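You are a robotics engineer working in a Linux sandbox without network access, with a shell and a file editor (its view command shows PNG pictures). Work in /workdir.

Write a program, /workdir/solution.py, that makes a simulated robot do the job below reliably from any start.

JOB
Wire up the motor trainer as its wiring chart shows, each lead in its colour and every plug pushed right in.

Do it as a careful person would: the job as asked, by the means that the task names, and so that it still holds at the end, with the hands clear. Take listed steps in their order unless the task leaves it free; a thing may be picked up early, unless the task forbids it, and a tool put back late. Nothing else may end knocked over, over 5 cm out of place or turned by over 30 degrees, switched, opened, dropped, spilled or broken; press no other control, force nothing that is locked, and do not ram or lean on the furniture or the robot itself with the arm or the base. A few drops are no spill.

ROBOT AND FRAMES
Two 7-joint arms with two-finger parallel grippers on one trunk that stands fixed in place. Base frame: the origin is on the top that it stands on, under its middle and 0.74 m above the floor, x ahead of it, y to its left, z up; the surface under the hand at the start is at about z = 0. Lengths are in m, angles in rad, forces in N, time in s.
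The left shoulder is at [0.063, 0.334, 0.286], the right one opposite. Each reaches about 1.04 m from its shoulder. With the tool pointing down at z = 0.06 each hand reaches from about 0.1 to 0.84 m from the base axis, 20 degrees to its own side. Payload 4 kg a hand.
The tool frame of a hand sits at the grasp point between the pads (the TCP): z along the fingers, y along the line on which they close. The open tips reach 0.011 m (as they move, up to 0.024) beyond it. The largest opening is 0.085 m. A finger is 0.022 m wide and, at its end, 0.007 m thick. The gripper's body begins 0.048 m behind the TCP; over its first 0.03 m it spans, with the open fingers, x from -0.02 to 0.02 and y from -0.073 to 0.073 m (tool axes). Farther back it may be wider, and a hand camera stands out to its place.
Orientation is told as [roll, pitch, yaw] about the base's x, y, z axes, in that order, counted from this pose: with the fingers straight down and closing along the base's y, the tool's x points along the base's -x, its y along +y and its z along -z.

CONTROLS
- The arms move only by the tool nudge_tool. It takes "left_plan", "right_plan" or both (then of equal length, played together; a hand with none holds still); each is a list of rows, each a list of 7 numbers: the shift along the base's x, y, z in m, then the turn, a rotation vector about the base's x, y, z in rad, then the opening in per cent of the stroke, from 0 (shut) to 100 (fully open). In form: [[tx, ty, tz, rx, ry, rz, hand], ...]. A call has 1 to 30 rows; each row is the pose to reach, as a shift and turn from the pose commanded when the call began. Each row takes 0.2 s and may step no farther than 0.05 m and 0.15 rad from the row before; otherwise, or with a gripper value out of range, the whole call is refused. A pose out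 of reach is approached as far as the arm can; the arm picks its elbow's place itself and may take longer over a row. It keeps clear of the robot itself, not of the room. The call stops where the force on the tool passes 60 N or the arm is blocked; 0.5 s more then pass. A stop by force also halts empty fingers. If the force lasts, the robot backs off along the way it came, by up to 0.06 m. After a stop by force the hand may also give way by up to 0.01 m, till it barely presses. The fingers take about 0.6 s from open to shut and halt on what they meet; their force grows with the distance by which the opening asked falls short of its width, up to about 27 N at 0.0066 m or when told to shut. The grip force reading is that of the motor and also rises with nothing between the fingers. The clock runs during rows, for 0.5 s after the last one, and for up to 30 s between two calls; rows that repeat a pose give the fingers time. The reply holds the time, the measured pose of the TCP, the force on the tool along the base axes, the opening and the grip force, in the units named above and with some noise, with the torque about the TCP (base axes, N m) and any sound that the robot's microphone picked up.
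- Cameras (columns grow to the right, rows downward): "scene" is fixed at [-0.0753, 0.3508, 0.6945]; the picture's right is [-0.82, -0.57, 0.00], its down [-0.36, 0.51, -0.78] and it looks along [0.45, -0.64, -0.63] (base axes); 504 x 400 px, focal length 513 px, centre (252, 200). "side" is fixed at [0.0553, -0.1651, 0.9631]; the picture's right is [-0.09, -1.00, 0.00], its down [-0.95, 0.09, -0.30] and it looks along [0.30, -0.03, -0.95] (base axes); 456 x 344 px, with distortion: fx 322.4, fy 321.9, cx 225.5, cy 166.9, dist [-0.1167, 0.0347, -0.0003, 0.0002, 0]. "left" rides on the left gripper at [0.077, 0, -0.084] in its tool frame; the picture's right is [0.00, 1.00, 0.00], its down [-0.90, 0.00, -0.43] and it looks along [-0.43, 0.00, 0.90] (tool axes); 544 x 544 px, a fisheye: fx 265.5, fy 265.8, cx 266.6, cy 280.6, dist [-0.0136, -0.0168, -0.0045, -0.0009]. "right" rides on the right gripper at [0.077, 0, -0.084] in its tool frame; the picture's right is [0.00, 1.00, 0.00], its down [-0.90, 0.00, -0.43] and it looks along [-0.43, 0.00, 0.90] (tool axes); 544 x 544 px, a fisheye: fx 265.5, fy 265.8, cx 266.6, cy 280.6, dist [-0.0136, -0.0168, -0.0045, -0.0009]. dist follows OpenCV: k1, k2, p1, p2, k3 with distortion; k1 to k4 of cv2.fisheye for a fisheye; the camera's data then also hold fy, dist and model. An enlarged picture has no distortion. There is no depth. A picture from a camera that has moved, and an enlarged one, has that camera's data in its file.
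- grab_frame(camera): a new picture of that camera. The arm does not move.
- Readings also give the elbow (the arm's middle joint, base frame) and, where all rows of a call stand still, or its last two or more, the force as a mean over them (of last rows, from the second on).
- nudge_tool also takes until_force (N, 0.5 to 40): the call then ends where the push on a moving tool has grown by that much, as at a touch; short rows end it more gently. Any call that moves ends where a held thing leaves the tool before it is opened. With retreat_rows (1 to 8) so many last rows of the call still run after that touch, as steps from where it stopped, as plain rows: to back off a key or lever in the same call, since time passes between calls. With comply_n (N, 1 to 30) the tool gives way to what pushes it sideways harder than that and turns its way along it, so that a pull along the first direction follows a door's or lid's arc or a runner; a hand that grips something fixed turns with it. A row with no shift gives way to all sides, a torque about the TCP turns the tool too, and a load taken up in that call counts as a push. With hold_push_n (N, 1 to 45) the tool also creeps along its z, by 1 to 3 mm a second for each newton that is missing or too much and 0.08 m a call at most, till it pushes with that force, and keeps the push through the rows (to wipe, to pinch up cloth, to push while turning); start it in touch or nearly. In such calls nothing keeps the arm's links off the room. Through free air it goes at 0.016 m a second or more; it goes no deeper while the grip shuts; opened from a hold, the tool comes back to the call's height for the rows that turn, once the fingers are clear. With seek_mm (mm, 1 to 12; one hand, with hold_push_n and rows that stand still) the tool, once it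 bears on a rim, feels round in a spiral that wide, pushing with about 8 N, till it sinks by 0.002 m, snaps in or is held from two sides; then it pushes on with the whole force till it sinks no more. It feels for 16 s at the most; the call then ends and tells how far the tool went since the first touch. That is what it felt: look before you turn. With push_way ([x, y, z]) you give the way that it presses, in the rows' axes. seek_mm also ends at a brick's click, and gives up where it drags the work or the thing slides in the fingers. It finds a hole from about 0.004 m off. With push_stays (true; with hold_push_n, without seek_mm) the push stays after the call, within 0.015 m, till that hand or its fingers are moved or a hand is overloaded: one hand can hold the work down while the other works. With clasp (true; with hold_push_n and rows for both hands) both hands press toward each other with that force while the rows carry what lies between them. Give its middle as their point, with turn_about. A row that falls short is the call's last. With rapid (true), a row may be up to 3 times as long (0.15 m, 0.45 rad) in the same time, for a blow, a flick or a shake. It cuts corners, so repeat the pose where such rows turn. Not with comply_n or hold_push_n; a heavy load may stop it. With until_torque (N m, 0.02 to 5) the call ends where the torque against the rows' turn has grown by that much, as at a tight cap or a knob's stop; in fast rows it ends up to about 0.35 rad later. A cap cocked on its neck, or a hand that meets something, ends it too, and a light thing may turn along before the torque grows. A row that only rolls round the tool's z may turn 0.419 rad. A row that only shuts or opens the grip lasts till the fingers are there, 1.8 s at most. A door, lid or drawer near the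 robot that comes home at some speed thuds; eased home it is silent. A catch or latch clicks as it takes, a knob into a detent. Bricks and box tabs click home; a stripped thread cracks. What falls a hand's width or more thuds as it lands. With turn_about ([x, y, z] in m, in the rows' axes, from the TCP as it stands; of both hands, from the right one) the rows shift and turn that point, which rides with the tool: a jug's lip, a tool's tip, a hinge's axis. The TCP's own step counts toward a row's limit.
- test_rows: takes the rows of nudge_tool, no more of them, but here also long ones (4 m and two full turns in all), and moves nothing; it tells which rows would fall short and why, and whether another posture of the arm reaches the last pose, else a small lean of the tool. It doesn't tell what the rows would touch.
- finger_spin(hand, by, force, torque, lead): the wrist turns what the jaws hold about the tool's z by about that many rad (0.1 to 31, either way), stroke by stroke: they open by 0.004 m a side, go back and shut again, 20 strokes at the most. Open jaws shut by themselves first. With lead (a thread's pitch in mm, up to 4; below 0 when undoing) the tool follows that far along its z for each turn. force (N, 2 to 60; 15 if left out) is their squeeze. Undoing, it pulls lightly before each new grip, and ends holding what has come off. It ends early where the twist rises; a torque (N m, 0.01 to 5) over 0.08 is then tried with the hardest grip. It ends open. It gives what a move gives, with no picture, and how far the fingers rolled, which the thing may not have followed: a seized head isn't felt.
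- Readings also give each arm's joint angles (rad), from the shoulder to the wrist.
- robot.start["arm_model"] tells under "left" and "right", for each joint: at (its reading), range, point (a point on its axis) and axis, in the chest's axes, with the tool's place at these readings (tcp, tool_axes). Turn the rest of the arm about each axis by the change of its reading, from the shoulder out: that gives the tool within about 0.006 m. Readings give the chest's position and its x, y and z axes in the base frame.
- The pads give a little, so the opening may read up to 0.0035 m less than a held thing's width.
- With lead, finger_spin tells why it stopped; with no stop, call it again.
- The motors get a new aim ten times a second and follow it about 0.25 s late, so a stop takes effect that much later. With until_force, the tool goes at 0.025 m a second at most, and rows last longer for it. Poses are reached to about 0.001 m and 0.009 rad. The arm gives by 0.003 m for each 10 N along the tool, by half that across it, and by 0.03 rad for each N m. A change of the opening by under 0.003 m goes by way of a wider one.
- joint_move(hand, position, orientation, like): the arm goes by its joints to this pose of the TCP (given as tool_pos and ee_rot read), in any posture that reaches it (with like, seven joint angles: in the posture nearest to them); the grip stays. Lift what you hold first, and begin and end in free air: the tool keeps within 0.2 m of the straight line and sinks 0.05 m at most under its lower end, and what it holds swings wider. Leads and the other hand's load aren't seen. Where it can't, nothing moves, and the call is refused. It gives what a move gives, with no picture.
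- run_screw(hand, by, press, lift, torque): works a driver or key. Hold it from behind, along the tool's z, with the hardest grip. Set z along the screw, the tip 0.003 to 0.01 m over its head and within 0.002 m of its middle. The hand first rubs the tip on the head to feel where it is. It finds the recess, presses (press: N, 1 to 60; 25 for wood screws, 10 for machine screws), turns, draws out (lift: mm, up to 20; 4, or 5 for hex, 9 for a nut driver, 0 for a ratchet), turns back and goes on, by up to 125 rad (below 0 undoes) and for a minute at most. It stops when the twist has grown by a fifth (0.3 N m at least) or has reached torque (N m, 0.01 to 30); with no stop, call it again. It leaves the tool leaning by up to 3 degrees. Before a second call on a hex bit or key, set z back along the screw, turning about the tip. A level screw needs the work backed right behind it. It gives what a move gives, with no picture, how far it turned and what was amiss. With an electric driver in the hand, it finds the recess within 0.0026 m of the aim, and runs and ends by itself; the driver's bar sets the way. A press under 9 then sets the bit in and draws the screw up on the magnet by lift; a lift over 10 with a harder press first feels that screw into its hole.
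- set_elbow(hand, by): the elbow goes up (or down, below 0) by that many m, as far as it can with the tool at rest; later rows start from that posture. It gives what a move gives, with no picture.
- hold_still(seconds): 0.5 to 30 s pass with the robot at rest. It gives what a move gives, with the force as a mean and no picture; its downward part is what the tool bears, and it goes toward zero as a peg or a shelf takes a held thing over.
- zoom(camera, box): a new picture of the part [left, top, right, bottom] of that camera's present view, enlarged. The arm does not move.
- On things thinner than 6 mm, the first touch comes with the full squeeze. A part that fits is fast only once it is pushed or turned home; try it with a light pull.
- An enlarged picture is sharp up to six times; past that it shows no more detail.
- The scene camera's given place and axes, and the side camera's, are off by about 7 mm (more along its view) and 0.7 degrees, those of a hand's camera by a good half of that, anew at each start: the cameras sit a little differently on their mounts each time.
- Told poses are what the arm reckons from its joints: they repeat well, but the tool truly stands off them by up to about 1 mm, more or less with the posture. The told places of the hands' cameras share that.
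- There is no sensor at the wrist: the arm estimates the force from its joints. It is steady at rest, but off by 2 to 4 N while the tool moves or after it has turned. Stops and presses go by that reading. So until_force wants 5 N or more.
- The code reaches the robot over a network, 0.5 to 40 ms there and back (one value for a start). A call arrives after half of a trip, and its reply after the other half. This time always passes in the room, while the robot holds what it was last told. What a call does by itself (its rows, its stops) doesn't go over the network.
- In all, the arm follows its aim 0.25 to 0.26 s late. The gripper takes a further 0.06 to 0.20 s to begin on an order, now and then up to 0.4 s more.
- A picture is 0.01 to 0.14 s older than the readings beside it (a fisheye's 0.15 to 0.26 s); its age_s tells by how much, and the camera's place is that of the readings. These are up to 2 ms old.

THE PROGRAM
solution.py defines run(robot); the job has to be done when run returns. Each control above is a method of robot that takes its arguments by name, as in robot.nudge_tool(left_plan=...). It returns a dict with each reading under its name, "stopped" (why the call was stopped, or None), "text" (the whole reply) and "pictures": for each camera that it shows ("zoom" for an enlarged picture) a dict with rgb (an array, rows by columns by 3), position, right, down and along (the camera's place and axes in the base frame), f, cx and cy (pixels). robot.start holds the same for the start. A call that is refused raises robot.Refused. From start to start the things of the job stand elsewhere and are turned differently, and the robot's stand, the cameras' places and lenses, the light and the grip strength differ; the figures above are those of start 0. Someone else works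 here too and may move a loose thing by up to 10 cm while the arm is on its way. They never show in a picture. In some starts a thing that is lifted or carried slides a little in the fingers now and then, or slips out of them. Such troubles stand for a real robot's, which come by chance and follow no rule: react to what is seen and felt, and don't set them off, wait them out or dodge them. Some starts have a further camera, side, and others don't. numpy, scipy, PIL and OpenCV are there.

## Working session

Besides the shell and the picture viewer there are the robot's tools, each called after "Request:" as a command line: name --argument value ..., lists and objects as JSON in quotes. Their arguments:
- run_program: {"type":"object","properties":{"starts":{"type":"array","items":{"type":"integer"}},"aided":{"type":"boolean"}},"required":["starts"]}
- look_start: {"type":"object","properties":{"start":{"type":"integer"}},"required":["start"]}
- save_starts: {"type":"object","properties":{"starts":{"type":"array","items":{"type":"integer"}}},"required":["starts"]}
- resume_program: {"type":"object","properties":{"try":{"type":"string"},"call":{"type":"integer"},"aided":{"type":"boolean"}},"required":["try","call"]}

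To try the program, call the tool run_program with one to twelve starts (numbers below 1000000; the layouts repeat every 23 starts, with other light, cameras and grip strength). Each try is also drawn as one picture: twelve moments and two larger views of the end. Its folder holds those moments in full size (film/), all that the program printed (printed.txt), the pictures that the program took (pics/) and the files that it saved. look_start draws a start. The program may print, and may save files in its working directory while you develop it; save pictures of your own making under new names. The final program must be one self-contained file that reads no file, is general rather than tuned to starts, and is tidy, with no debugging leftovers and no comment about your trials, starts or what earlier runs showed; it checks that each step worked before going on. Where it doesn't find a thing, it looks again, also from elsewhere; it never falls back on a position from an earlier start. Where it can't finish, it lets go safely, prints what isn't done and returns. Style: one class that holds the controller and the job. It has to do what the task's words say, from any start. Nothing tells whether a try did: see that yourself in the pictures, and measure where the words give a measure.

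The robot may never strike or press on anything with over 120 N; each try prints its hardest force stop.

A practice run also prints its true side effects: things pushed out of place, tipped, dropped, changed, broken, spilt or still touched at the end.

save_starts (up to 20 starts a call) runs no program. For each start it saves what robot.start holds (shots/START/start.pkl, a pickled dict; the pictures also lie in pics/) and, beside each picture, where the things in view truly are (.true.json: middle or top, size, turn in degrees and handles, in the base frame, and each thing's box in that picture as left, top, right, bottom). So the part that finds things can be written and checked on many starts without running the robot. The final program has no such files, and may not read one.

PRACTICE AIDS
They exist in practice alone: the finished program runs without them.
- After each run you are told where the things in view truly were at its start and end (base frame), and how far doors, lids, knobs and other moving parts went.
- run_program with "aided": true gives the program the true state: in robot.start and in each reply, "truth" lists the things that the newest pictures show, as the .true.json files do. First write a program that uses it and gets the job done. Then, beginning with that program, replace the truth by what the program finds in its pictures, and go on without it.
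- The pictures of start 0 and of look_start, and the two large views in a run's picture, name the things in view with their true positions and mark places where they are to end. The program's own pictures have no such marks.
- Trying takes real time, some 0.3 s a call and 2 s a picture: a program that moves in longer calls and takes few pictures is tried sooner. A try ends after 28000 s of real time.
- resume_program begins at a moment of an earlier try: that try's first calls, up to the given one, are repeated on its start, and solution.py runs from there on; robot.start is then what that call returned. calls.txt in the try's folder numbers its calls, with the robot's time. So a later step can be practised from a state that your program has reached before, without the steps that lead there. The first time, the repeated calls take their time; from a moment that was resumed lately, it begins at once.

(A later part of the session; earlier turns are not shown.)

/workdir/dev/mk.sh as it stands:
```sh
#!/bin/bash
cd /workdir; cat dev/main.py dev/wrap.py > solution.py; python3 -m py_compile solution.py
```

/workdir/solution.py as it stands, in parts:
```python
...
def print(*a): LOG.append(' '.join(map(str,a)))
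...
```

Request:
run_program --starts '[9,32,43,5]' --aided true

```text
start 9: the program ran to its end; ended at 590 s after 430 calls; force stops 0; side effects: none; picture: runs/029_start9/film.png
truly, at the start (base frame, m): black lead middle [0.152, 0.036, 0.004]; black plug middle [0.249, 0.062, 0.006], turned -89.0 degrees; black plug middle [0.25, 0.008, 0.006], turned -91.0 degrees; red lead middle [0.225, 0.016, 0.003]; red plug middle [0.324, 0.029, 0.006], turned -98.0 degrees; red plug middle [0.317, -0.025, 0.006], turned -98.0 degrees; blue lead middle [0.229, -0.071, 0.003]; blue plug middle [0.329, -0.061, 0.006], turned -100.0 degrees; blue plug middle [0.32, -0.114, 0.006], turned -100.0 degrees; yellow lead middle [0.231, -0.196, 0.003]; yellow plug middle [0.329, -0.221, 0.006], turned -120.0 degrees; yellow plug middle [0.302, -0.268, 0.006], turned -120.0 degrees; wiring chart middle [0.597, -0.095, 0.133], turned -90.0 degrees; training arm turntable middle [0.325, 0.284, 0.079], turned to 40.0 degrees (shut -60.0, open 60.0); blue upper arm middle [0.298, 0.317, 0.131], turned to 43.0 degrees (shut 30.0, open 120.0)
truly, at the end (base frame, m): black lead middle [0.293, -0.037, 0.019]; black plug middle [0.382, 0.025, 0.036], turned -90.0 degrees; black plug middle [0.382, -0.065, 0.036], turned -90.0 degrees; red lead middle [0.288, 0.013, 0.019]; red plug middle [0.382, 0.06, 0.036], turned -90.0 degrees; red plug middle [0.382, -0.03, 0.036], turned -90.0 degrees; blue lead middle [0.305, -0.129, 0.024]; blue plug middle [0.382, -0.14, 0.036], turned -90.0 degrees; blue plug middle [0.382, -0.195, 0.036], turned -90.0 degrees; yellow lead middle [0.29, -0.172, 0.026]; yellow plug middle [0.382, -0.105, 0.036], turned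 -90.0 degrees; yellow plug middle [0.382, -0.23, 0.036], turned -90.0 degrees
truly, parts that move: training arm turntable turns from -60 (shut) to 60 (open) degrees: 40 at the start, 40 to 40 on the way, 40 at the end; blue upper arm turns from 30 (shut) to 120 (open) degrees: 43 at the start, 43 to 43 on the way, 43 at the end; green forearm turns from -105 (shut) to 20 (open) degrees: -96 at the start, -96 to -96 on the way, -96 at the end; orange claw turns from -80 (shut) to 80 (open) degrees: 45 at the start, 45 to 45 on the way, 45 at the end
setback: the fingers met something beside the plug
the blue plug in B gets another push
setback: the fingers don't hold the blue plug alone
the black plug in GND gets another push
setback: the blue plug had to be set aside first
the blue plug in M1 gets another push
the yellow plug in M2 gets another push
all eight plugs are in | seeks 0 pops 0 refused 0 leant 0

start 32: the program ran to its end; ended at 475 s after 319 calls; force stops 0; side effects: none; picture: runs/029_start32/film.png
truly, at the start (base frame, m): black lead middle [0.152, 0.036, 0.004]; black plug middle [0.249, 0.062, 0.006], turned -89.0 degrees; black plug middle [0.25, 0.008, 0.006], turned -91.0 degrees; red lead middle [0.225, 0.016, 0.003]; red plug middle [0.324, 0.029, 0.006], turned -98.0 degrees; red plug middle [0.317, -0.025, 0.006], turned -98.0 degrees; blue lead middle [0.229, -0.071, 0.003]; blue plug middle [0.329, -0.061, 0.006], turned -100.0 degrees; blue plug middle [0.32, -0.114, 0.006], turned -100.0 degrees; yellow lead middle [0.231, -0.196, 0.003]; yellow plug middle [0.329, -0.221, 0.006], turned -120.0 degrees; yellow plug middle [0.302, -0.268, 0.006], turned -120.0 degrees; wiring chart middle [0.597,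 -0.095, 0.133], turned -90.0 degrees; training arm turntable middle [0.325, 0.284, 0.079], turned to 40.0 degrees (shut -60.0, open 60.0); blue upper arm middle [0.298, 0.317, 0.131], turned to 43.0 degrees (shut 30.0, open 120.0)
truly, at the end (base frame, m): black lead middle [0.292, -0.023, 0.017]; black plug middle [0.382, 0.025, 0.036], turned -90.0 degrees; black plug middle [0.382, -0.065, 0.036], turned -90.0 degrees; red lead middle [0.288, 0.012, 0.019]; red plug middle [0.382, 0.06, 0.036], turned -90.0 degrees; red plug middle [0.382, -0.03, 0.036], turned -90.0 degrees; blue lead middle [0.289, -0.157, 0.018]; blue plug middle [0.382, -0.14, 0.036], turned -90.0 degrees; blue plug middle [0.382, -0.195, 0.036], turned -90.0 degrees; yellow lead middle [0.291, -0.168, 0.02]; yellow plug middle [0.382, -0.105, 0.036], turned -90.0 degrees; yellow plug middle [0.382, -0.23, 0.036], turned -90.0 degrees
truly, parts that move: training arm turntable turns from -60 (shut) to 60 (open) degrees: 40 at the start, 40 to 40 on the way, 40 at the end; blue upper arm turns from 30 (shut) to 120 (open) degrees: 43 at the start, 43 to 43 on the way, 43 at the end; green forearm turns from -105 (shut) to 20 (open) degrees: -96 at the start, -96 to -96 on the way, -96 at the end
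setback: the yellow plug had to be set aside first
the black plug in 0V gets another push
all eight plugs are in | seeks 0 pops 0 refused 0 leant 0

start 43: the program ran to its end; ended at 487 s after 303 calls; force stops 0; side effects: none; picture: runs/029_start43/film.png
truly, at the start (base frame, m): black lead middle [0.148, -0.009, 0.004]; black plug middle [0.24, 0.033, 0.006], turned -81.0 degrees; black plug middle [0.248, -0.021, 0.006], turned -81.0 degrees; red lead middle [0.23, -0.024, 0.003]; red plug middle [0.322, 0.018, 0.006], turned -81.0 degrees; red plug middle [0.33, -0.035, 0.006], turned -81.0 degrees; blue lead middle [0.241, -0.115, 0.003]; blue plug middle [0.34, -0.099, 0.006], turned -96.0 degrees; blue plug middle [0.334, -0.153, 0.006], turned -96.0 degrees; yellow lead middle [0.243, -0.308, 0.003]; yellow plug middle [0.338, -0.273, 0.006], turned -85.0 degrees; yellow plug middle [0.342, -0.327, 0.006], turned -85.0 degrees; wiring chart middle [0.597, -0.145, 0.133], turned -90.0 degrees; blue upper arm middle [0.298, 0.268, 0.131], turned to 43.0 degrees (shut 30.0, open 120.0); training arm turntable middle [0.325, 0.234, 0.079], turned to 40.0 degrees (shut -60.0, open 60.0); green forearm middle [0.267, 0.304, 0.163], turned to -96.0 degrees (shut -105.0, open 20.0)
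truly, at the end (base frame, m): black lead middle [0.293, -0.092, 0.021]; black plug middle [0.382, -0.025, 0.036], turned -89.0 degrees; black plug middle [0.382, -0.115, 0.036], turned -90.0 degrees; red lead middle [0.288, -0.034, 0.019]; red plug middle [0.382, 0.01, 0.036], turned -90.0 degrees; red plug middle [0.382, -0.08, 0.036], turned -90.0 degrees; blue lead middle [0.304, -0.19, 0.022]; blue plug middle [0.382, -0.19, 0.036], turned -90.0 degrees; blue plug middle [0.382, -0.245, 0.036], turned -90.0 degrees; yellow lead middle [0.291, -0.217, 0.019]; yellow plug middle [0.382, -0.155, 0.036], turned -90.0 degrees; yellow plug middle [0.382, -0.28, 0.036], turned -90.0 degrees
truly, parts that move: blue upper arm turns from 30 (shut) to 120 (open) degrees: 43 at the start, 43 to 43 on the way, 43 at the end; training arm turntable turns from -60 (shut) to 60 (open) degrees: 40 at the start, 40 to 40 on the way, 40 at the end; green forearm turns from -105 (shut) to 20 (open) degrees: -96 at the start, -96 to -96 on the way, -96 at the end; orange claw turns from -80 (shut) to 80 (open) degrees: 45 at the start, 45 to 45 on the way, 45 at the end
setback: the blue plug had to be set aside first
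the blue plug in M1 gets another push
the blue plug in B gets another push
all eight plugs are in | seeks 0 pops 0 refused 0 leant 0

start 5: the program ran to its end; ended at 482 s after 319 calls; force stops 0; side effects: none; picture: runs/029_start5/film.png
truly, at the start (base frame, m): black lead middle [0.25, 0.038, 0.003]; black plug middle [0.343, 0.076, 0.006], turned -83.0 degrees; black plug middle [0.349, 0.022, 0.006], turned -83.0 degrees; red lead middle [0.171, -0.056, 0.003]; red plug middle [0.265, -0.02, 0.006], turned -85.0 degrees; red plug middle [0.27, -0.074, 0.006], turned -85.0 degrees; blue lead middle [0.231, -0.177, 0.003]; blue plug middle [0.327, -0.148, 0.006], turned -88.0 degrees; blue plug middle [0.328, -0.202, 0.006], turned -88.0 degrees; yellow lead middle [0.167, -0.238, 0.003]; yellow plug middle [0.268, -0.239, 0.006], turned -106.0 degrees; yellow plug middle [0.253, -0.291, 0.006], turned -106.0 degrees; wiring chart middle [0.598, -0.056, 0.133], turned -89.0 degrees; blue upper arm middle [0.298, 0.318, 0.131], turned to 43.0 degrees (shut 30.0, open 120.0); training arm turntable middle [0.325, 0.284, 0.079], turned to 40.0 degrees (shut -60.0, open 60.0); green forearm middle [0.267, 0.354, 0.163], turned to -96.0 degrees (shut -105.0, open 20.0)
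truly, at the end (base frame, m): black lead middle [0.289, -0.009, 0.02]; black plug middle [0.382, 0.025, 0.036], turned -90.0 degrees; black plug middle [0.382, -0.065, 0.036], turned -90.0 degrees; red lead middle [0.291, 0.002, 0.018]; red plug middle [0.382, 0.06, 0.036], turned -90.0 degrees; red plug middle [0.382, -0.03, 0.036], turned -90.0 degrees; blue lead middle [0.29, -0.158, 0.017]; blue plug middle [0.382, -0.14, 0.036], turned -90.0 degrees; blue plug middle [0.382, -0.195, 0.036], turned -90.0 degrees; yellow lead middle [0.291, -0.168, 0.02]; yellow plug middle [0.382, -0.105, 0.036], turned -90.0 degrees; yellow plug middle [0.382, -0.23, 0.036], turned -90.0 degrees
truly, parts that move: blue upper arm turns from 30 (shut) to 120 (open) degrees: 43 at the start, 43 to 43 on the way, 43 at the end; training arm turntable turns from -60 (shut) to 60 (open) degrees: 40 at the start, 40 to 40 on the way, 40 at the end; green forearm turns from -105 (shut) to 20 (open) degrees: -96 at the start, -96 to -96 on the way, -96 at the end
setback: the black plug isn't seen as it should lie between the fingers
setback: the yellow plug had to be set aside first
all eight plugs are in | seeks 0 pops 0 refused 0 leant 0
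```

```bash
cd /workdir && cp dev/main.py dev/main_030.py && cp dev/main.py solution.py && python3 -m py_compile solution.py && awk 'length>120' solution.py; python3 -m pyflakes solution.py 2>&1 | head -5; python3 - <<'E'
import random,glob
used={int(r.split('start')[1]) for r in glob.glob('runs/*start*')}
random.seed(78)
for ls in ((5,18,9,20,7,12,6,0,1,2,3,4),(8,10,11,13,14,15,16,17,19,21,22,9)):
    b=[l+23*random.randrange(1000,43000) for l in ls]; assert not used&set(b); print(b)
E
```

```text
python3.13: No module named pyflakes
[305859, 167734, 475511, 410915, 667352, 74463, 245002, 627003, 307419, 733173, 594001, 845875]
[37176, 378153, 286246, 546677, 662736, 531706, 976090, 635944, 303021, 286348, 566282, 573284]
```

Request:
run_program --starts '[305859,167734,475511,410915,667352,74463,245002,627003,307419,733173,594001,845875]'

```text
start 305859: the program ran to its end; ended at 411 s after 272 calls; force stops 0; side effects: none; picture: runs/030_start305859/film.png
truly, at the start (base frame, m): black lead middle [0.25, 0.038, 0.003]; black plug middle [0.343, 0.076, 0.006], turned -83.0 degrees; black plug middle [0.349, 0.022, 0.006], turned -83.0 degrees; red lead middle [0.171, -0.056, 0.003]; red plug middle [0.265, -0.02, 0.006], turned -85.0 degrees; red plug middle [0.27, -0.074, 0.006], turned -85.0 degrees; blue lead middle [0.231, -0.177, 0.003]; blue plug middle [0.327, -0.148, 0.006], turned -88.0 degrees; blue plug middle [0.328, -0.202, 0.006], turned -88.0 degrees; yellow lead middle [0.167, -0.238, 0.003]; yellow plug middle [0.268, -0.239, 0.006], turned -106.0 degrees; yellow plug middle [0.253, -0.291, 0.006], turned -106.0 degrees; wiring chart middle [0.598, -0.056, 0.133], turned -89.0 degrees; blue upper arm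 middle [0.298, 0.317, 0.131], turned to 43.0 degrees (shut 30.0, open 120.0); training arm turntable middle [0.325, 0.284, 0.079], turned to 40.0 degrees (shut -60.0, open 60.0)
truly, at the end (base frame, m): black lead middle [0.328, 0.022, 0.061]; black plug middle [0.382, 0.025, 0.036], turned -90.0 degrees; black plug middle [0.382, -0.065, 0.036], turned -91.0 degrees; red lead middle [0.288, 0.015, 0.019]; red plug middle [0.382, 0.06, 0.036], turned -91.0 degrees; red plug middle [0.382, -0.03, 0.036], turned -90.0 degrees; blue lead middle [0.287, -0.167, 0.02]; blue plug middle [0.382, -0.14, 0.036], turned -90.0 degrees; blue plug middle [0.382, -0.195, 0.036], turned -90.0 degrees; yellow lead middle [0.29, -0.167, 0.023]; yellow plug middle [0.382, -0.105, 0.036], turned -90.0 degrees; yellow plug middle [0.382, -0.23, 0.036], turned -90.0 degrees
truly, parts that move: blue upper arm turns from 30 (shut) to 120 (open) degrees: 43 at the start, 43 to 43 on the way, 43 at the end; training arm turntable turns from -60 (shut) to 60 (open) degrees: 40 at the start, 40 to 40 on the way, 40 at the end; green forearm turns from -105 (shut) to 20 (open) degrees: -96 at the start, -96 to -96 on the way, -96 at the end
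the chart shows: red in 12V, black in 0V, red in V+, black in GND, yellow in A, blue in B, blue in M1, yellow in M2
the blue plug snapped into B
the blue plug snapped into M1
the yellow plug snapped into A
the yellow plug snapped into M2
the red plug snapped into V+
the black plug snapped into GND
the black plug snapped into 0V
the red plug snapped into 12V
the black plug in 0V gets another push
all eight plugs are in

start 167734: the program ran to its end; ended at 389 s after 248 calls; force stops 0; side effects: none; picture: runs/030_start167734/film.png
truly, at the start (base frame, m): black lead middle [0.242, 0.06, 0.003]; black plug middle [0.33, 0.109, 0.006], turned -76.0 degrees; black plug middle [0.342, 0.057, 0.006], turned -76.0 degrees; red lead middle [0.222, -0.081, 0.003]; red plug middle [0.308, -0.025, 0.006], turned -69.0 degrees; red plug middle [0.32, -0.075, 0.006], turned -71.0 degrees; blue lead middle [0.215, -0.16, 0.003]; blue plug middle [0.306, -0.124, 0.006], turned -83.0 degrees; blue plug middle [0.316, -0.171, 0.006], turned -86.0 degrees; yellow lead middle [0.209, -0.288, 0.003]; yellow plug middle [0.294, -0.235, 0.006], turned -74.0 degrees; yellow plug middle [0.31, -0.287, 0.006], turned -74.0 degrees; wiring chart middle [0.597, -0.095, 0.133], turned -90.0 degrees; blue upper arm middle [0.298, 0.317, 0.131], turned to 43.0 degrees (shut 30.0, open 120.0); training arm turntable middle [0.325, 0.284, 0.079], turned to 40.0 degrees (shut -60.0, open 60.0); green forearm middle [0.267, 0.354, 0.163], turned to -96.0 degrees (shut -105.0, open 20.0)
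truly, at the end (base frame, m): black lead middle [0.288, -0.02, 0.022]; black plug middle [0.382, 0.025, 0.036], turned -90.0 degrees; black plug middle [0.382, -0.065, 0.036], turned -90.0 degrees; red lead middle [0.288, 0.015, 0.019]; red plug middle [0.382, 0.06, 0.036], turned -90.0 degrees; red plug middle [0.382, -0.03, 0.036], turned -90.0 degrees; blue lead middle [0.287, -0.169, 0.02]; blue plug middle [0.382, -0.14, 0.036], turned -90.0 degrees; blue plug middle [0.382, -0.195, 0.036], turned -90.0 degrees; yellow lead middle [0.291, -0.167, 0.019]; yellow plug middle [0.382, -0.105, 0.036], turned -90.0 degrees; yellow plug middle [0.382, -0.23, 0.036], turned -90.0 degrees
truly, parts that move: blue upper arm turns from 30 (shut) to 120 (open) degrees: 43 at the start, 43 to 43 on the way, 43 at the end; training arm turntable turns from -60 (shut) to 60 (open) degrees: 40 at the start, 40 to 40 on the way, 40 at the end; green forearm turns from -105 (shut) to 20 (open) degrees: -96 at the start, -96 to -96 on the way, -96 at the end
the chart shows: red in 12V, black in 0V, red in V+, black in GND, yellow in A, blue in B, blue in M1, yellow in M2
the blue plug snapped into M1
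the blue plug snapped into B
the yellow plug snapped into A
the yellow plug snapped into M2
the red plug snapped into V+
the black plug snapped into GND
the red plug snapped into 12V
the black plug snapped into 0V
all eight plugs are in

start 475511: the program ran to its end; ended at 397 s after 249 calls; force stops 0; side effects: none; picture: runs/030_start475511/film.png
truly, at the start (base frame, m): black lead middle [0.152, 0.036, 0.004]; black plug middle [0.249, 0.062, 0.006], turned -89.0 degrees; black plug middle [0.25, 0.008, 0.006], turned -91.0 degrees; red lead middle [0.225, 0.016, 0.003]; red plug middle [0.324, 0.029, 0.006], turned -98.0 degrees; red plug middle [0.317, -0.025, 0.006], turned -98.0 degrees; blue lead middle [0.229, -0.071, 0.003]; blue plug middle [0.329, -0.061, 0.006], turned -100.0 degrees; blue plug middle [0.32, -0.114, 0.006], turned -100.0 degrees; yellow lead middle [0.231, -0.196, 0.003]; yellow plug middle [0.329, -0.221, 0.006], turned -120.0 degrees; yellow plug middle [0.302, -0.268, 0.006], turned -120.0 degrees; wiring chart middle [0.597, -0.095, 0.133], turned -90.0 degrees; training arm turntable middle [0.325, 0.284, 0.079], turned to 40.0 degrees (shut -60.0, open 60.0); blue upper arm middle [0.298, 0.317, 0.131], turned to 43.0 degrees (shut 30.0, open 120.0); green forearm middle [0.267, 0.354, 0.163], turned to -96.0 degrees (shut -105.0, open 20.0)
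truly, at the end (base frame, m): black lead middle [0.289, -0.009, 0.021]; black plug middle [0.382, 0.025, 0.036], turned -90.0 degrees; black plug middle [0.382, -0.065, 0.036], turned -90.0 degrees; red lead middle [0.289, 0.007, 0.02]; red plug middle [0.382, 0.06, 0.036], turned -90.0 degrees; red plug middle [0.382, -0.03, 0.036], turned -90.0 degrees; blue lead middle [0.287, -0.168, 0.021]; blue plug middle [0.382, -0.14, 0.036], turned -90.0 degrees; blue plug middle [0.382, -0.195, 0.036], turned -90.0 degrees; yellow lead middle [0.291, -0.167, 0.019]; yellow plug middle [0.382, -0.105, 0.036], turned -90.0 degrees; yellow plug middle [0.382, -0.23, 0.036], turned -90.0 degrees
truly, parts that move: training arm turntable turns from -60 (shut) to 60 (open) degrees: 40 at the start, 40 to 40 on the way, 40 at the end; blue upper arm turns from 30 (shut) to 120 (open) degrees: 43 at the start, 43 to 43 on the way, 43 at the end; green forearm turns from -105 (shut) to 20 (open) degrees: -96 at the start, -96 to -96 on the way, -96 at the end; orange claw turns from -80 (shut) to 80 (open) degrees: 45 at the start, 45 to 45 on the way, 45 at the end
the chart shows: red in 12V, black in 0V, red in V+, black in GND, yellow in A, blue in B, blue in M1, yellow in M2
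the red plug snapped into V+
the red plug snapped into 12V
the black plug snapped into 0V
the blue plug snapped into M1
the blue plug snapped into B
the black plug snapped into GND
the yellow plug snapped into A
the yellow plug snapped into M2
all eight plugs are in

start 410915: the program ran to its end; ended at 403 s after 249 calls; force stops 0; side effects: none; picture: runs/030_start410915/film.png
truly, at the start (base frame, m): black lead middle [0.148, -0.009, 0.004]; black plug middle [0.24, 0.033, 0.006], turned -81.0 degrees; black plug middle [0.248, -0.021, 0.006], turned -81.0 degrees; red lead middle [0.23, -0.024, 0.003]; red plug middle [0.322, 0.018, 0.006], turned -81.0 degrees; red plug middle [0.33, -0.035, 0.006], turned -81.0 degrees; blue lead middle [0.241, -0.115, 0.003]; blue plug middle [0.34, -0.099, 0.006], turned -96.0 degrees; blue plug middle [0.334, -0.153, 0.006], turned -96.0 degrees; yellow lead middle [0.243, -0.308, 0.003]; yellow plug middle [0.338, -0.273, 0.006], turned -85.0 degrees; yellow plug middle [0.342, -0.327, 0.006], turned -85.0 degrees; wiring chart middle [0.597, -0.145, 0.133], turned -90.0 degrees; blue upper arm middle [0.298, 0.268, 0.131], turned to 43.0 degrees (shut 30.0, open 120.0); training arm turntable middle [0.325, 0.234, 0.079], turned to 40.0 degrees (shut -60.0, open 60.0)
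truly, at the end (base frame, m): black lead middle [0.288, -0.07, 0.021]; black plug middle [0.382, -0.025, 0.036], turned -90.0 degrees; black plug middle [0.382, -0.115, 0.036], turned -90.0 degrees; red lead middle [0.288, -0.035, 0.019]; red plug middle [0.382, 0.01, 0.036], turned -90.0 degrees; red plug middle [0.382, -0.08, 0.036], turned -90.0 degrees; blue lead middle [0.287, -0.218, 0.021]; blue plug middle [0.382, -0.19, 0.036], turned -90.0 degrees; blue plug middle [0.382, -0.245, 0.036], turned -90.0 degrees; yellow lead middle [0.291, -0.217, 0.02]; yellow plug middle [0.382, -0.155, 0.036], turned -90.0 degrees; yellow plug middle [0.382, -0.28, 0.036], turned -90.0 degrees
truly, parts that move: blue upper arm turns from 30 (shut) to 120 (open) degrees: 43 at the start, 43 to 43 on the way, 43 at the end; training arm turntable turns from -60 (shut) to 60 (open) degrees: 40 at the start, 40 to 40 on the way, 40 at the end; green forearm turns from -105 (shut) to 20 (open) degrees: -96 at the start, -96 to -96 on the way, -96 at the end
the chart shows: red in 12V, black in 0V, red in V+, black in GND, yellow in A, blue in B, blue in M1, yellow in M2
the red plug snapped into 12V
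the red plug snapped into V+
the blue plug snapped into M1
the blue plug snapped into B
the black plug snapped into GND
the black plug snapped into 0V
the yellow plug snapped into A
the yellow plug snapped into M2
all eight plugs are in

start 667352: the program ran to its end; ended at 376 s after 250 calls; force stops 0; side effects: none; picture: runs/030_start667352/film.png
truly, at the start (base frame, m): black lead middle [0.273, 0.004, 0.003]; black plug middle [0.37, 0.031, 0.006], turned -90.0 degrees; black plug middle [0.37, -0.023, 0.006], turned -90.0 degrees; red lead middle [0.245, -0.09, 0.003]; red plug middle [0.341, -0.058, 0.006], turned -87.0 degrees; red plug middle [0.344, -0.112, 0.006], turned -87.0 degrees; blue lead middle [0.274, -0.251, 0.003]; blue plug middle [0.341, -0.174, 0.006], turned -57.0 degrees; blue plug middle [0.37, -0.22, 0.006], turned -56.0 degrees; yellow lead middle [0.223, -0.256, 0.005]; yellow plug middle [0.321, -0.282, 0.006], turned -120.0 degrees; yellow plug middle [0.294, -0.326, 0.006], turned -119.0 degrees; wiring chart middle [0.647, -0.145, 0.133], turned -90.0 degrees; blue upper arm middle [0.348, 0.267, 0.131], turned to 43.0 degrees (shut 30.0, open 120.0); training arm turntable middle [0.375, 0.234, 0.079], turned to 40.0 degrees (shut -60.0, open 60.0); green forearm middle [0.317, 0.304, 0.163], turned to -96.0 degrees (shut -105.0, open 20.0)
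truly, at the end (base frame, m): black lead middle [0.338, -0.07, 0.021]; black plug middle [0.432, -0.025, 0.036], turned -90.0 degrees; black plug middle [0.432, -0.115, 0.036], turned -90.0 degrees; red lead middle [0.338, -0.036, 0.019]; red plug middle [0.432, 0.01, 0.036], turned -90.0 degrees; red plug middle [0.432, -0.08, 0.036], turned -90.0 degrees; blue lead middle [0.337, -0.217, 0.019]; blue plug middle [0.432, -0.19, 0.036], turned -90.0 degrees; blue plug middle [0.432, -0.245, 0.036], turned -90.0 degrees; yellow lead middle [0.34, -0.217, 0.022]; yellow plug middle [0.432, -0.155, 0.036], turned -90.0 degrees; yellow plug middle [0.432, -0.28, 0.036], turned -90.0 degrees
truly, parts that move: blue upper arm turns from 30 (shut) to 120 (open) degrees: 43 at the start, 43 to 43 on the way, 43 at the end; training arm turntable turns from -60 (shut) to 60 (open) degrees: 40 at the start, 40 to 40 on the way, 40 at the end; green forearm turns from -105 (shut) to 20 (open) degrees: -96 at the start, -96 to -96 on the way, -96 at the end; orange claw turns from -80 (shut) to 80 (open) degrees: 45 at the start, 45 to 45 on the way, 45 at the end
the chart shows: red in 12V, black in 0V, red in V+, black in GND, yellow in A, blue in B, blue in M1, yellow in M2
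the blue plug snapped into B
the blue plug snapped into M1
the red plug snapped into V+
the black plug snapped into GND
the red plug snapped into 12V
the black plug snapped into 0V
the yellow plug snapped into A
the yellow plug snapped into M2
all eight plugs are in

start 74463: the program ran to its end; ended at 408 s after 249 calls; force stops 0; side effects: none; picture: runs/030_start74463/film.png
truly, at the start (base frame, m): black lead middle [0.251, 0.04, 0.003]; black plug middle [0.318, 0.115, 0.006], turned -57.0 degrees; black plug middle [0.347, 0.069, 0.006], turned -57.0 degrees; red lead middle [0.203, -0.014, 0.004]; red plug middle [0.298, 0.018, 0.006], turned -86.0 degrees; red plug middle [0.301, -0.036, 0.006], turned -87.0 degrees; blue lead middle [0.223, -0.085, 0.003]; blue plug middle [0.323, -0.094, 0.006], turned -111.0 degrees; blue plug middle [0.303, -0.145, 0.006], turned -111.0 degrees; yellow lead middle [0.19, -0.288, 0.003]; yellow plug middle [0.28, -0.244, 0.006], turned -79.0 degrees; yellow plug middle [0.29, -0.297, 0.006], turned -79.0 degrees; wiring chart middle [0.599, -0.099, 0.133], turned -90.0 degrees; blue upper arm middle [0.298, 0.317, 0.131], turned to 43.0 degrees (shut 30.0, open 120.0); training arm turntable middle [0.325, 0.284, 0.079], turned to 40.0 degrees (shut -60.0, open 60.0)
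truly, at the end (base frame, m): black lead middle [0.288, -0.02, 0.021]; black plug middle [0.382, 0.025, 0.036], turned -90.0 degrees; black plug middle [0.382, -0.065, 0.036], turned -90.0 degrees; red lead middle [0.288, 0.015, 0.019]; red plug middle [0.382, 0.06, 0.036], turned -90.0 degrees; red plug middle [0.382, -0.03, 0.036], turned -90.0 degrees; blue lead middle [0.287, -0.168, 0.02]; blue plug middle [0.382, -0.14, 0.036], turned -91.0 degrees; blue plug middle [0.382, -0.195, 0.036], turned -90.0 degrees; yellow lead middle [0.29, -0.167, 0.023]; yellow plug middle [0.382, -0.105, 0.036], turned -90.0 degrees; yellow plug middle [0.382, -0.23, 0.036], turned -90.0 degrees
truly, parts that move: blue upper arm turns from 30 (shut) to 120 (open) degrees: 43 at the start, 43 to 43 on the way, 43 at the end; training arm turntable turns from -60 (shut) to 60 (open) degrees: 40 at the start, 40 to 40 on the way, 40 at the end; green forearm turns from -105 (shut) to 20 (open) degrees: -96 at the start, -96 to -96 on the way, -96 at the end
the chart shows: red in 12V, black in 0V, red in V+, black in GND, yellow in A, blue in B, blue in M1, yellow in M2
the red plug snapped into V+
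the blue plug snapped into M1
the blue plug snapped into B
the yellow plug snapped into A
the yellow plug snapped into M2
the black plug snapped into GND
the red plug snapped into 12V
the black plug snapped into 0V
all eight plugs are in

start 245002: the program ran to its end; ended at 428 s after 270 calls; force stops 0; side effects: none; picture: runs/030_start245002/film.png
truly, at the start (base frame, m): black lead middle [0.284, 0.08, 0.003]; black plug middle [0.384, 0.074, 0.006], turned -109.0 degrees; black plug middle [0.366, 0.023, 0.006], turned -109.0 degrees; red lead middle [0.274, -0.053, 0.003]; red plug middle [0.369, -0.02, 0.006], turned -86.0 degrees; red plug middle [0.372, -0.074, 0.006], turned -86.0 degrees; blue lead middle [0.241, -0.117, 0.003]; blue plug middle [0.341, -0.123, 0.006], turned -109.0 degrees; blue plug middle [0.323, -0.174, 0.006], turned -110.0 degrees; yellow lead middle [0.29, -0.254, 0.003]; yellow plug middle [0.39, -0.24, 0.006], turned -98.0 degrees; yellow plug middle [0.382, -0.294, 0.006], turned -98.0 degrees; wiring chart middle [0.647, -0.095, 0.133], turned -90.0 degrees; training arm turntable middle [0.375, 0.284, 0.079], turned to 40.0 degrees (shut -60.0, open 60.0); blue upper arm middle [0.348, 0.317, 0.131], turned to 43.0 degrees (shut 30.0, open 120.0); green forearm middle [0.317, 0.354, 0.163], turned to -96.0 degrees (shut -105.0, open 20.0)
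truly, at the end (base frame, m): black lead middle [0.34, -0.007, 0.02]; black plug middle [0.432, 0.025, 0.036], turned -90.0 degrees; black plug middle [0.432, -0.065, 0.036], turned -90.0 degrees; red lead middle [0.338, 0.007, 0.021]; red plug middle [0.432, 0.06, 0.036], turned -90.0 degrees; red plug middle [0.432, -0.03, 0.036], turned -90.0 degrees; blue lead middle [0.339, -0.174, 0.022]; blue plug middle [0.432, -0.14, 0.036], turned -90.0 degrees; blue plug middle [0.432, -0.195, 0.036], turned -90.0 degrees; yellow lead middle [0.341, -0.169, 0.019]; yellow plug middle [0.432, -0.105, 0.036], turned -90.0 degrees; yellow plug middle [0.432, -0.23, 0.036], turned -90.0 degrees
truly, parts that move: training arm turntable turns from -60 (shut) to 60 (open) degrees: 40 at the start, 40 to 40 on the way, 40 at the end; blue upper arm turns from 30 (shut) to 120 (open) degrees: 43 at the start, 43 to 43 on the way, 43 at the end; green forearm turns from -105 (shut) to 20 (open) degrees: -96 at the start, -96 to -96 on the way, -96 at the end; orange claw turns from -80 (shut) to 80 (open) degrees: 45 at the start, 45 to 45 on the way, 45 at the end
the chart shows: red in 12V, black in 0V, red in V+, black in GND, yellow in A, blue in B, blue in M1, yellow in M2
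the blue plug snapped into M1
the blue plug snapped into B
the yellow plug snapped into A
the yellow plug snapped into M2
the red plug snapped into V+
the black plug snapped into GND
the black plug snapped into 0V
setback: the red plug had to be set aside first
the red plug snapped into 12V
all eight plugs are in

start 627003: the program ran to its end; ended at 382 s after 253 calls; force stops 0; side effects: none; picture: runs/030_start627003/film.png
truly, at the start (base frame, m): black lead middle [0.266, 0.006, 0.003]; black plug middle [0.357, 0.05, 0.006], turned -80.0 degrees; black plug middle [0.366, -0.004, 0.006], turned -80.0 degrees; red lead middle [0.251, -0.13, 0.004]; red plug middle [0.327, -0.063, 0.006], turned -64.0 degrees; red plug middle [0.35, -0.113, 0.006], turned -65.0 degrees; blue lead middle [0.286, -0.188, 0.004]; blue plug middle [0.386, -0.175, 0.006], turned -97.0 degrees; blue plug middle [0.378, -0.229, 0.006], turned -100.0 degrees; yellow lead middle [0.292, -0.409, 0.003]; yellow plug middle [0.367, -0.341, 0.006], turned -63.0 degrees; yellow plug middle [0.391, -0.389, 0.006], turned -63.0 degrees; blue upper arm middle [0.348, 0.267, 0.131], turned to 43.0 degrees (shut 30.0, open 120.0); wiring chart middle [0.647, -0.145, 0.133], turned -90.0 degrees; training arm turntable middle [0.375, 0.234, 0.079], turned to 40.0 degrees (shut -60.0, open 60.0); green forearm middle [0.317, 0.304, 0.163], turned to -96.0 degrees (shut -105.0, open 20.0)
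truly, at the end (base frame, m): black lead middle [0.337, -0.07, 0.022]; black plug middle [0.432, -0.025, 0.036], turned -90.0 degrees; black plug middle [0.432, -0.115, 0.036], turned -90.0 degrees; red lead middle [0.356, -0.072, 0.023]; red plug middle [0.432, 0.01, 0.036], turned -90.0 degrees; red plug middle [0.432, -0.08, 0.036], turned -90.0 degrees; blue lead middle [0.35, -0.183, 0.02]; blue plug middle [0.432, -0.19, 0.036], turned -90.0 degrees; blue plug middle [0.432, -0.245, 0.036], turned -90.0 degrees; yellow lead middle [0.34, -0.218, 0.023]; yellow plug middle [0.432, -0.155, 0.036], turned -90.0 degrees; yellow plug middle [0.432, -0.28, 0.036], turned -90.0 degrees
truly, parts that move: blue upper arm turns from 30 (shut) to 120 (open) degrees: 43 at the start, 43 to 43 on the way, 43 at the end; training arm turntable turns from -60 (shut) to 60 (open) degrees: 40 at the start, 40 to 40 on the way, 40 at the end; green forearm turns from -105 (shut) to 20 (open) degrees: -96 at the start, -96 to -96 on the way, -96 at the end; orange claw turns from -80 (shut) to 80 (open) degrees: 45 at the start, 45 to 45 on the way, 45 at the end
the chart shows: red in 12V, black in 0V, red in V+, black in GND, yellow in A, blue in B, blue in M1, yellow in M2
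the blue plug snapped into B
the blue plug snapped into M1
the red plug snapped into V+
the black plug snapped into GND
the red plug snapped into 12V
the black plug snapped into 0V
the yellow plug snapped into A
the yellow plug snapped into M2
all eight plugs are in

start 307419: the program ran to its end; ended at 410 s after 251 calls; force stops 0; side effects: none; picture: runs/030_start307419/film.png
truly, at the start (base frame, m): black lead middle [0.189, 0.042, 0.003]; black plug middle [0.274, 0.096, 0.006], turned -73.0 degrees; black plug middle [0.29, 0.044, 0.006], turned -73.0 degrees; red lead middle [0.249, -0.055, 0.003]; red plug middle [0.348, -0.037, 0.006], turned -95.0 degrees; red plug middle [0.343, -0.091, 0.006], turned -95.0 degrees; blue lead middle [0.215, -0.134, 0.003]; blue plug middle [0.315, -0.134, 0.006], turned -105.0 degrees; blue plug middle [0.301, -0.186, 0.006], turned -105.0 degrees; yellow lead middle [0.199, -0.264, 0.003]; yellow plug middle [0.299, -0.272, 0.006], turned -110.0 degrees; yellow plug middle [0.281, -0.323, 0.006], turned -110.0 degrees; wiring chart middle [0.597, -0.095, 0.133], turned -90.0 degrees; training arm turntable middle [0.325, 0.284, 0.079], turned to 40.0 degrees (shut -60.0, open 60.0); blue upper arm middle [0.298, 0.317, 0.131], turned to 43.0 degrees (shut 30.0, open 120.0)
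truly, at the end (base frame, m): black lead middle [0.289, -0.01, 0.021]; black plug middle [0.382, 0.025, 0.036], turned -90.0 degrees; black plug middle [0.382, -0.065, 0.036], turned -90.0 degrees; red lead middle [0.29, 0.003, 0.02]; red plug middle [0.382, 0.06, 0.036], turned -90.0 degrees; red plug middle [0.382, -0.03, 0.036], turned -90.0 degrees; blue lead middle [0.287, -0.168, 0.02]; blue plug middle [0.382, -0.14, 0.036], turned -91.0 degrees; blue plug middle [0.382, -0.195, 0.036], turned -90.0 degrees; yellow lead middle [0.29, -0.168, 0.023]; yellow plug middle [0.382, -0.105, 0.036], turned -90.0 degrees; yellow plug middle [0.382, -0.23, 0.036], turned -90.0 degrees
truly, parts that move: training arm turntable turns from -60 (shut) to 60 (open) degrees: 40 at the start, 40 to 40 on the way, 40 at the end; blue upper arm turns from 30 (shut) to 120 (open) degrees: 43 at the start, 43 to 43 on the way, 43 at the end; green forearm turns from -105 (shut) to 20 (open) degrees: -96 at the start, -96 to -96 on the way, -96 at the end; orange claw turns from -80 (shut) to 80 (open) degrees: 45 at the start, 45 to 45 on the way, 45 at the end
the chart shows: red in 12V, black in 0V, red in V+, black in GND, yellow in A, blue in B, blue in M1, yellow in M2
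the blue plug snapped into M1
the blue plug snapped into B
the red plug snapped into 12V
the red plug snapped into V+
the black plug snapped into GND
the black plug snapped into 0V
the yellow plug snapped into A
the yellow plug snapped into M2
all eight plugs are in

start 733173: the program ran to its end; ended at 428 s after 265 calls; force stops 0; side effects: none; picture: runs/030_start733173/film.png
truly, at the start (base frame, m): black lead middle [0.138, 0.041, 0.003]; black plug middle [0.231, 0.08, 0.006], turned -83.0 degrees; black plug middle [0.237, 0.026, 0.006], turned -83.0 degrees; red lead middle [0.134, -0.112, 0.003]; red plug middle [0.222, -0.067, 0.006], turned -74.0 degrees; red plug middle [0.232, -0.1, 0.006], turned -71.0 degrees; blue lead middle [0.151, -0.182, 0.003]; blue plug middle [0.249, -0.167, 0.006], turned -94.0 degrees; blue plug middle [0.245, -0.217, 0.006], turned -98.0 degrees; yellow lead middle [0.194, -0.313, 0.003]; yellow plug middle [0.295, -0.315, 0.006], turned -107.0 degrees; yellow plug middle [0.279, -0.367, 0.006], turned -107.0 degrees; wiring chart middle [0.54, -0.02, 0.133], turned -89.0 degrees; blue upper arm middle [0.248, 0.267, 0.131], turned to 43.0 degrees (shut 30.0, open 120.0); training arm turntable middle [0.275, 0.234, 0.079], turned to 40.0 degrees (shut -60.0, open 60.0)
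truly, at the end (base frame, m): black lead middle [0.238, -0.07, 0.022]; black plug middle [0.332, -0.025, 0.036], turned -90.0 degrees; black plug middle [0.332, -0.115, 0.036], turned -90.0 degrees; red lead middle [0.238, -0.035, 0.02]; red plug middle [0.332, 0.01, 0.036], turned -90.0 degrees; red plug middle [0.332, -0.08, 0.036], turned -90.0 degrees; blue lead middle [0.237, -0.218, 0.019]; blue plug middle [0.332, -0.19, 0.036], turned -91.0 degrees; blue plug middle [0.332, -0.245, 0.036], turned -90.0 degrees; yellow lead middle [0.24, -0.217, 0.023]; yellow plug middle [0.332, -0.155, 0.036], turned -90.0 degrees; yellow plug middle [0.332, -0.28, 0.036], turned -90.0 degrees
truly, parts that move: blue upper arm turns from 30 (shut) to 120 (open) degrees: 43 at the start, 43 to 43 on the way, 43 at the end; training arm turntable turns from -60 (shut) to 60 (open) degrees: 40 at the start, 40 to 40 on the way, 40 at the end; green forearm turns from -105 (shut) to 20 (open) degrees: -96 at the start, -96 to -96 on the way, -96 at the end; orange claw turns from -80 (shut) to 80 (open) degrees: 45 at the start, 45 to 45 on the way, 45 at the end
the chart shows: red in 12V, black in 0V, red in V+, black in GND, yellow in A, blue in B, blue in M1, yellow in M2
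the blue plug snapped into M1
the blue plug snapped into B
the red plug snapped into V+
the red plug snapped into 12V
the black plug snapped into GND
the black plug snapped into 0V
the yellow plug snapped into A
the yellow plug snapped into M2
the black plug in 0V gets another push
all eight plugs are in

start 594001: the program ran to its end; ended at 400 s after 248 calls; force stops 0; side effects: none; picture: runs/030_start594001/film.png
truly, at the start (base frame, m): black lead middle [0.181, 0.016, 0.003]; black plug middle [0.272, 0.059, 0.006], turned -80.0 degrees; black plug middle [0.281, 0.005, 0.006], turned -80.0 degrees; red lead middle [0.249, -0.05, 0.003]; red plug middle [0.349, -0.044, 0.006], turned -102.0 degrees; red plug middle [0.338, -0.096, 0.006], turned -102.0 degrees; blue lead middle [0.229, -0.18, 0.003]; blue plug middle [0.329, -0.17, 0.006], turned -100.0 degrees; blue plug middle [0.319, -0.224, 0.006], turned -100.0 degrees; yellow lead middle [0.192, -0.283, 0.003]; yellow plug middle [0.29, -0.303, 0.006], turned -117.0 degrees; yellow plug middle [0.266, -0.351, 0.006], turned -117.0 degrees; wiring chart middle [0.597, -0.145, 0.133], turned -90.0 degrees; training arm turntable middle [0.325, 0.234, 0.079], turned to 40.0 degrees (shut -60.0, open 60.0)
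truly, at the end (base frame, m): black lead middle [0.288, -0.07, 0.022]; black plug middle [0.382, -0.025, 0.036], turned -90.0 degrees; black plug middle [0.382, -0.115, 0.036], turned -90.0 degrees; red lead middle [0.288, -0.035, 0.019]; red plug middle [0.382, 0.01, 0.036], turned -90.0 degrees; red plug middle [0.382, -0.08, 0.036], turned -90.0 degrees; blue lead middle [0.287, -0.217, 0.019]; blue plug middle [0.382, -0.19, 0.036], turned -91.0 degrees; blue plug middle [0.382, -0.245, 0.036], turned -90.0 degrees; yellow lead middle [0.29, -0.217, 0.023]; yellow plug middle [0.382, -0.155, 0.036], turned -90.0 degrees; yellow plug middle [0.382, -0.28, 0.036], turned -90.0 degrees
truly, parts that move: training arm turntable turns from -60 (shut) to 60 (open) degrees: 40 at the start, 40 to 40 on the way, 40 at the end; blue upper arm turns from 30 (shut) to 120 (open) degrees: 43 at the start, 43 to 43 on the way, 43 at the end; green forearm turns from -105 (shut) to 20 (open) degrees: -96 at the start, -96 to -96 on the way, -96 at the end
the chart shows: red in 12V, black in 0V, red in V+, black in GND, yellow in A, blue in B, blue in M1, yellow in M2
the red plug snapped into V+
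the blue plug snapped into M1
the blue plug snapped into B
the black plug snapped into GND
the red plug snapped into 12V
the black plug snapped into 0V
the yellow plug snapped into A
the yellow plug snapped into M2
all eight plugs are in

start 845875: the program ran to its end; ended at 401 s after 248 calls; force stops 0; side effects: none; picture: runs/030_start845875/film.png
truly, at the start (base frame, m): black lead middle [0.197, 0.03, 0.003]; black plug middle [0.283, 0.083, 0.006], turned -74.0 degrees; black plug middle [0.298, 0.031, 0.006], turned -74.0 degrees; red lead middle [0.246, -0.049, 0.003]; red plug middle [0.346, -0.032, 0.006], turned -96.0 degrees; red plug middle [0.34, -0.086, 0.006], turned -96.0 degrees; blue lead middle [0.205, -0.167, 0.003]; blue plug middle [0.3, -0.135, 0.006], turned -87.0 degrees; blue plug middle [0.303, -0.189, 0.006], turned -87.0 degrees; yellow lead middle [0.244, -0.281, 0.003]; yellow plug middle [0.344, -0.27, 0.006], turned -99.0 degrees; yellow plug middle [0.335, -0.324, 0.006], turned -99.0 degrees; wiring chart middle [0.594, -0.093, 0.133], turned -88.0 degrees; training arm turntable middle [0.325, 0.284, 0.079], turned to 40.0 degrees (shut -60.0, open 60.0); blue upper arm middle [0.298, 0.317, 0.131], turned to 43.0 degrees (shut 30.0, open 120.0)
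truly, at the end (base frame, m): black lead middle [0.289, -0.011, 0.021]; black plug middle [0.382, 0.025, 0.036], turned -90.0 degrees; black plug middle [0.382, -0.065, 0.036], turned -90.0 degrees; red lead middle [0.29, 0.003, 0.02]; red plug middle [0.382, 0.06, 0.036], turned -90.0 degrees; red plug middle [0.382, -0.03, 0.036], turned -90.0 degrees; blue lead middle [0.287, -0.167, 0.02]; blue plug middle [0.382, -0.14, 0.036], turned -90.0 degrees; blue plug middle [0.382, -0.195, 0.036], turned -90.0 degrees; yellow lead middle [0.29, -0.167, 0.023]; yellow plug middle [0.382, -0.105, 0.036], turned -90.0 degrees; yellow plug middle [0.382, -0.23, 0.036], turned -90.0 degrees
truly, parts that move: training arm turntable turns from -60 (shut) to 60 (open) degrees: 40 at the start, 40 to 40 on the way, 40 at the end; blue upper arm turns from 30 (shut) to 120 (open) degrees: 43 at the start, 43 to 43 on the way, 43 at the end; green forearm turns from -105 (shut) to 20 (open) degrees: -96 at the start, -96 to -96 on the way, -96 at the end
the chart shows: red in 12V, black in 0V, red in V+, black in GND, yellow in A, blue in B, blue in M1, yellow in M2
the blue plug snapped into B
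the blue plug snapped into M1
the red plug snapped into 12V
the red plug snapped into V+
the black plug snapped into GND
the black plug snapped into 0V
the yellow plug snapped into A
the yellow plug snapped into M2
all eight plugs are in
```

```bash
cd /workdir && cmp solution.py dev/main.py && echo "solution.py = dev/main.py" && ls runs/030_start305859 runs/030_start305859/film | head -30
```

```text
solution.py = dev/main.py
runs/030_start305859:
calls.txt
film
film.png
pics
printed.txt
solution.py

runs/030_start305859/film:
00_0s.png
01_19s.png
02_55s.png
03_88s.png
04_106s.png
05_128s.png
06_161s.png
07_200s.png
08_242s.png
09_286s.png
10_357s.png
11_411s.png
```

View /workdir/runs/030_start305859/film.png

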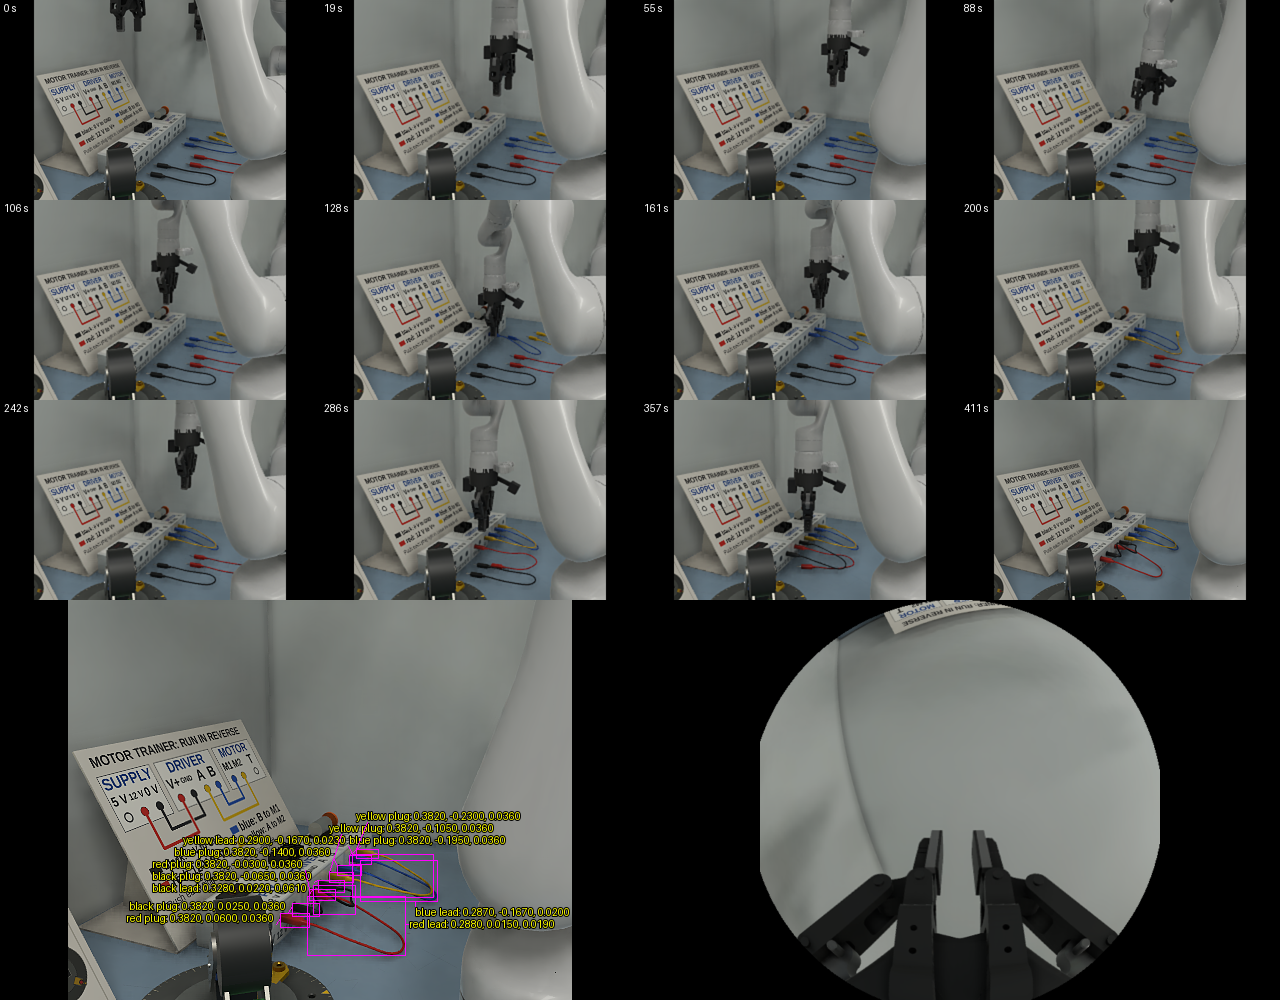

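```bash
cd /workdir && ls runs/030_start305859/pics | grep png | tail -18 | tr '\n' ' '; python3 - <<'E'
import cv2,glob,numpy as np
P=sorted(glob.glob('runs/030_start305859/pics/*.png'))
a=[cv2.resize(cv2.imread(p),(380,380)) for p in (P[-15],P[-7],P[-6])]
f=cv2.imread('runs/030_start305859/film/11_411s.png'); h,w=f.shape[:2]
a.append(cv2.resize(f[int(h*.5):,int(w*.33):int(w*.33)+h//2],(380,380),interpolation=cv2.INTER_CUBIC))
cv2.imwrite('v/a.png',np.hstack(a))
E
```

```text
254_zoom.png 265_zoom.png 275_zoom.png 276_zoom.png 277_zoom.png 278_zoom.png 281_zoom.png 282_zoom.png 283_zoom.png 284_zoom.png 296_zoom.png 297_zoom.png 298_zoom.png 299_zoom.png 302_zoom.png 303_zoom.png 304_zoom.png 305_zoom.png 
```

View /workdir/v/a.png

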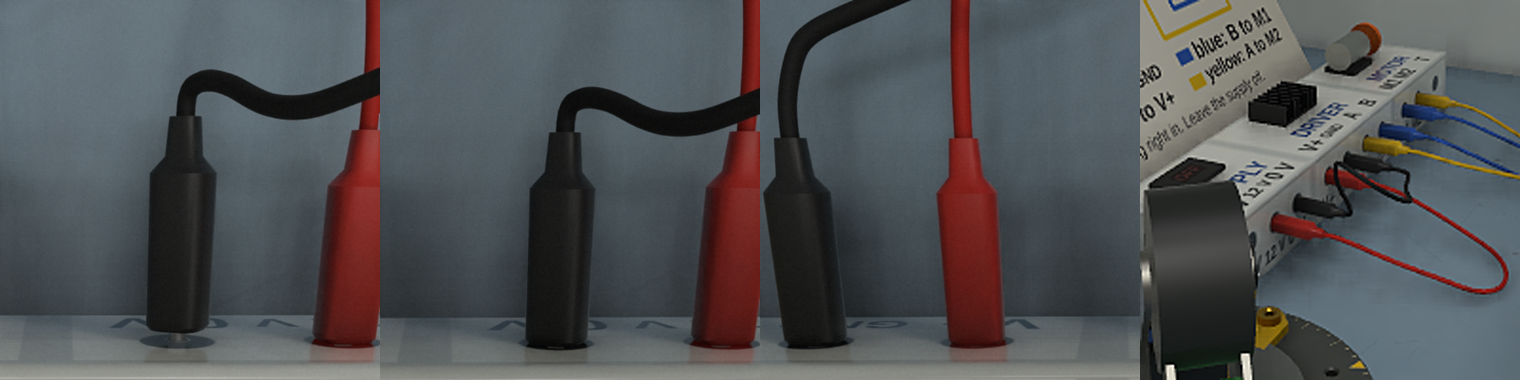

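```bash
cd /workdir && bash dev/mk.sh && tail -3 runs/030_start305859/calls.txt | cut -c1-200
```

```text
270 405.3 s zoom
271 407.4 s joint_move
272 410.9 s joint_move
```

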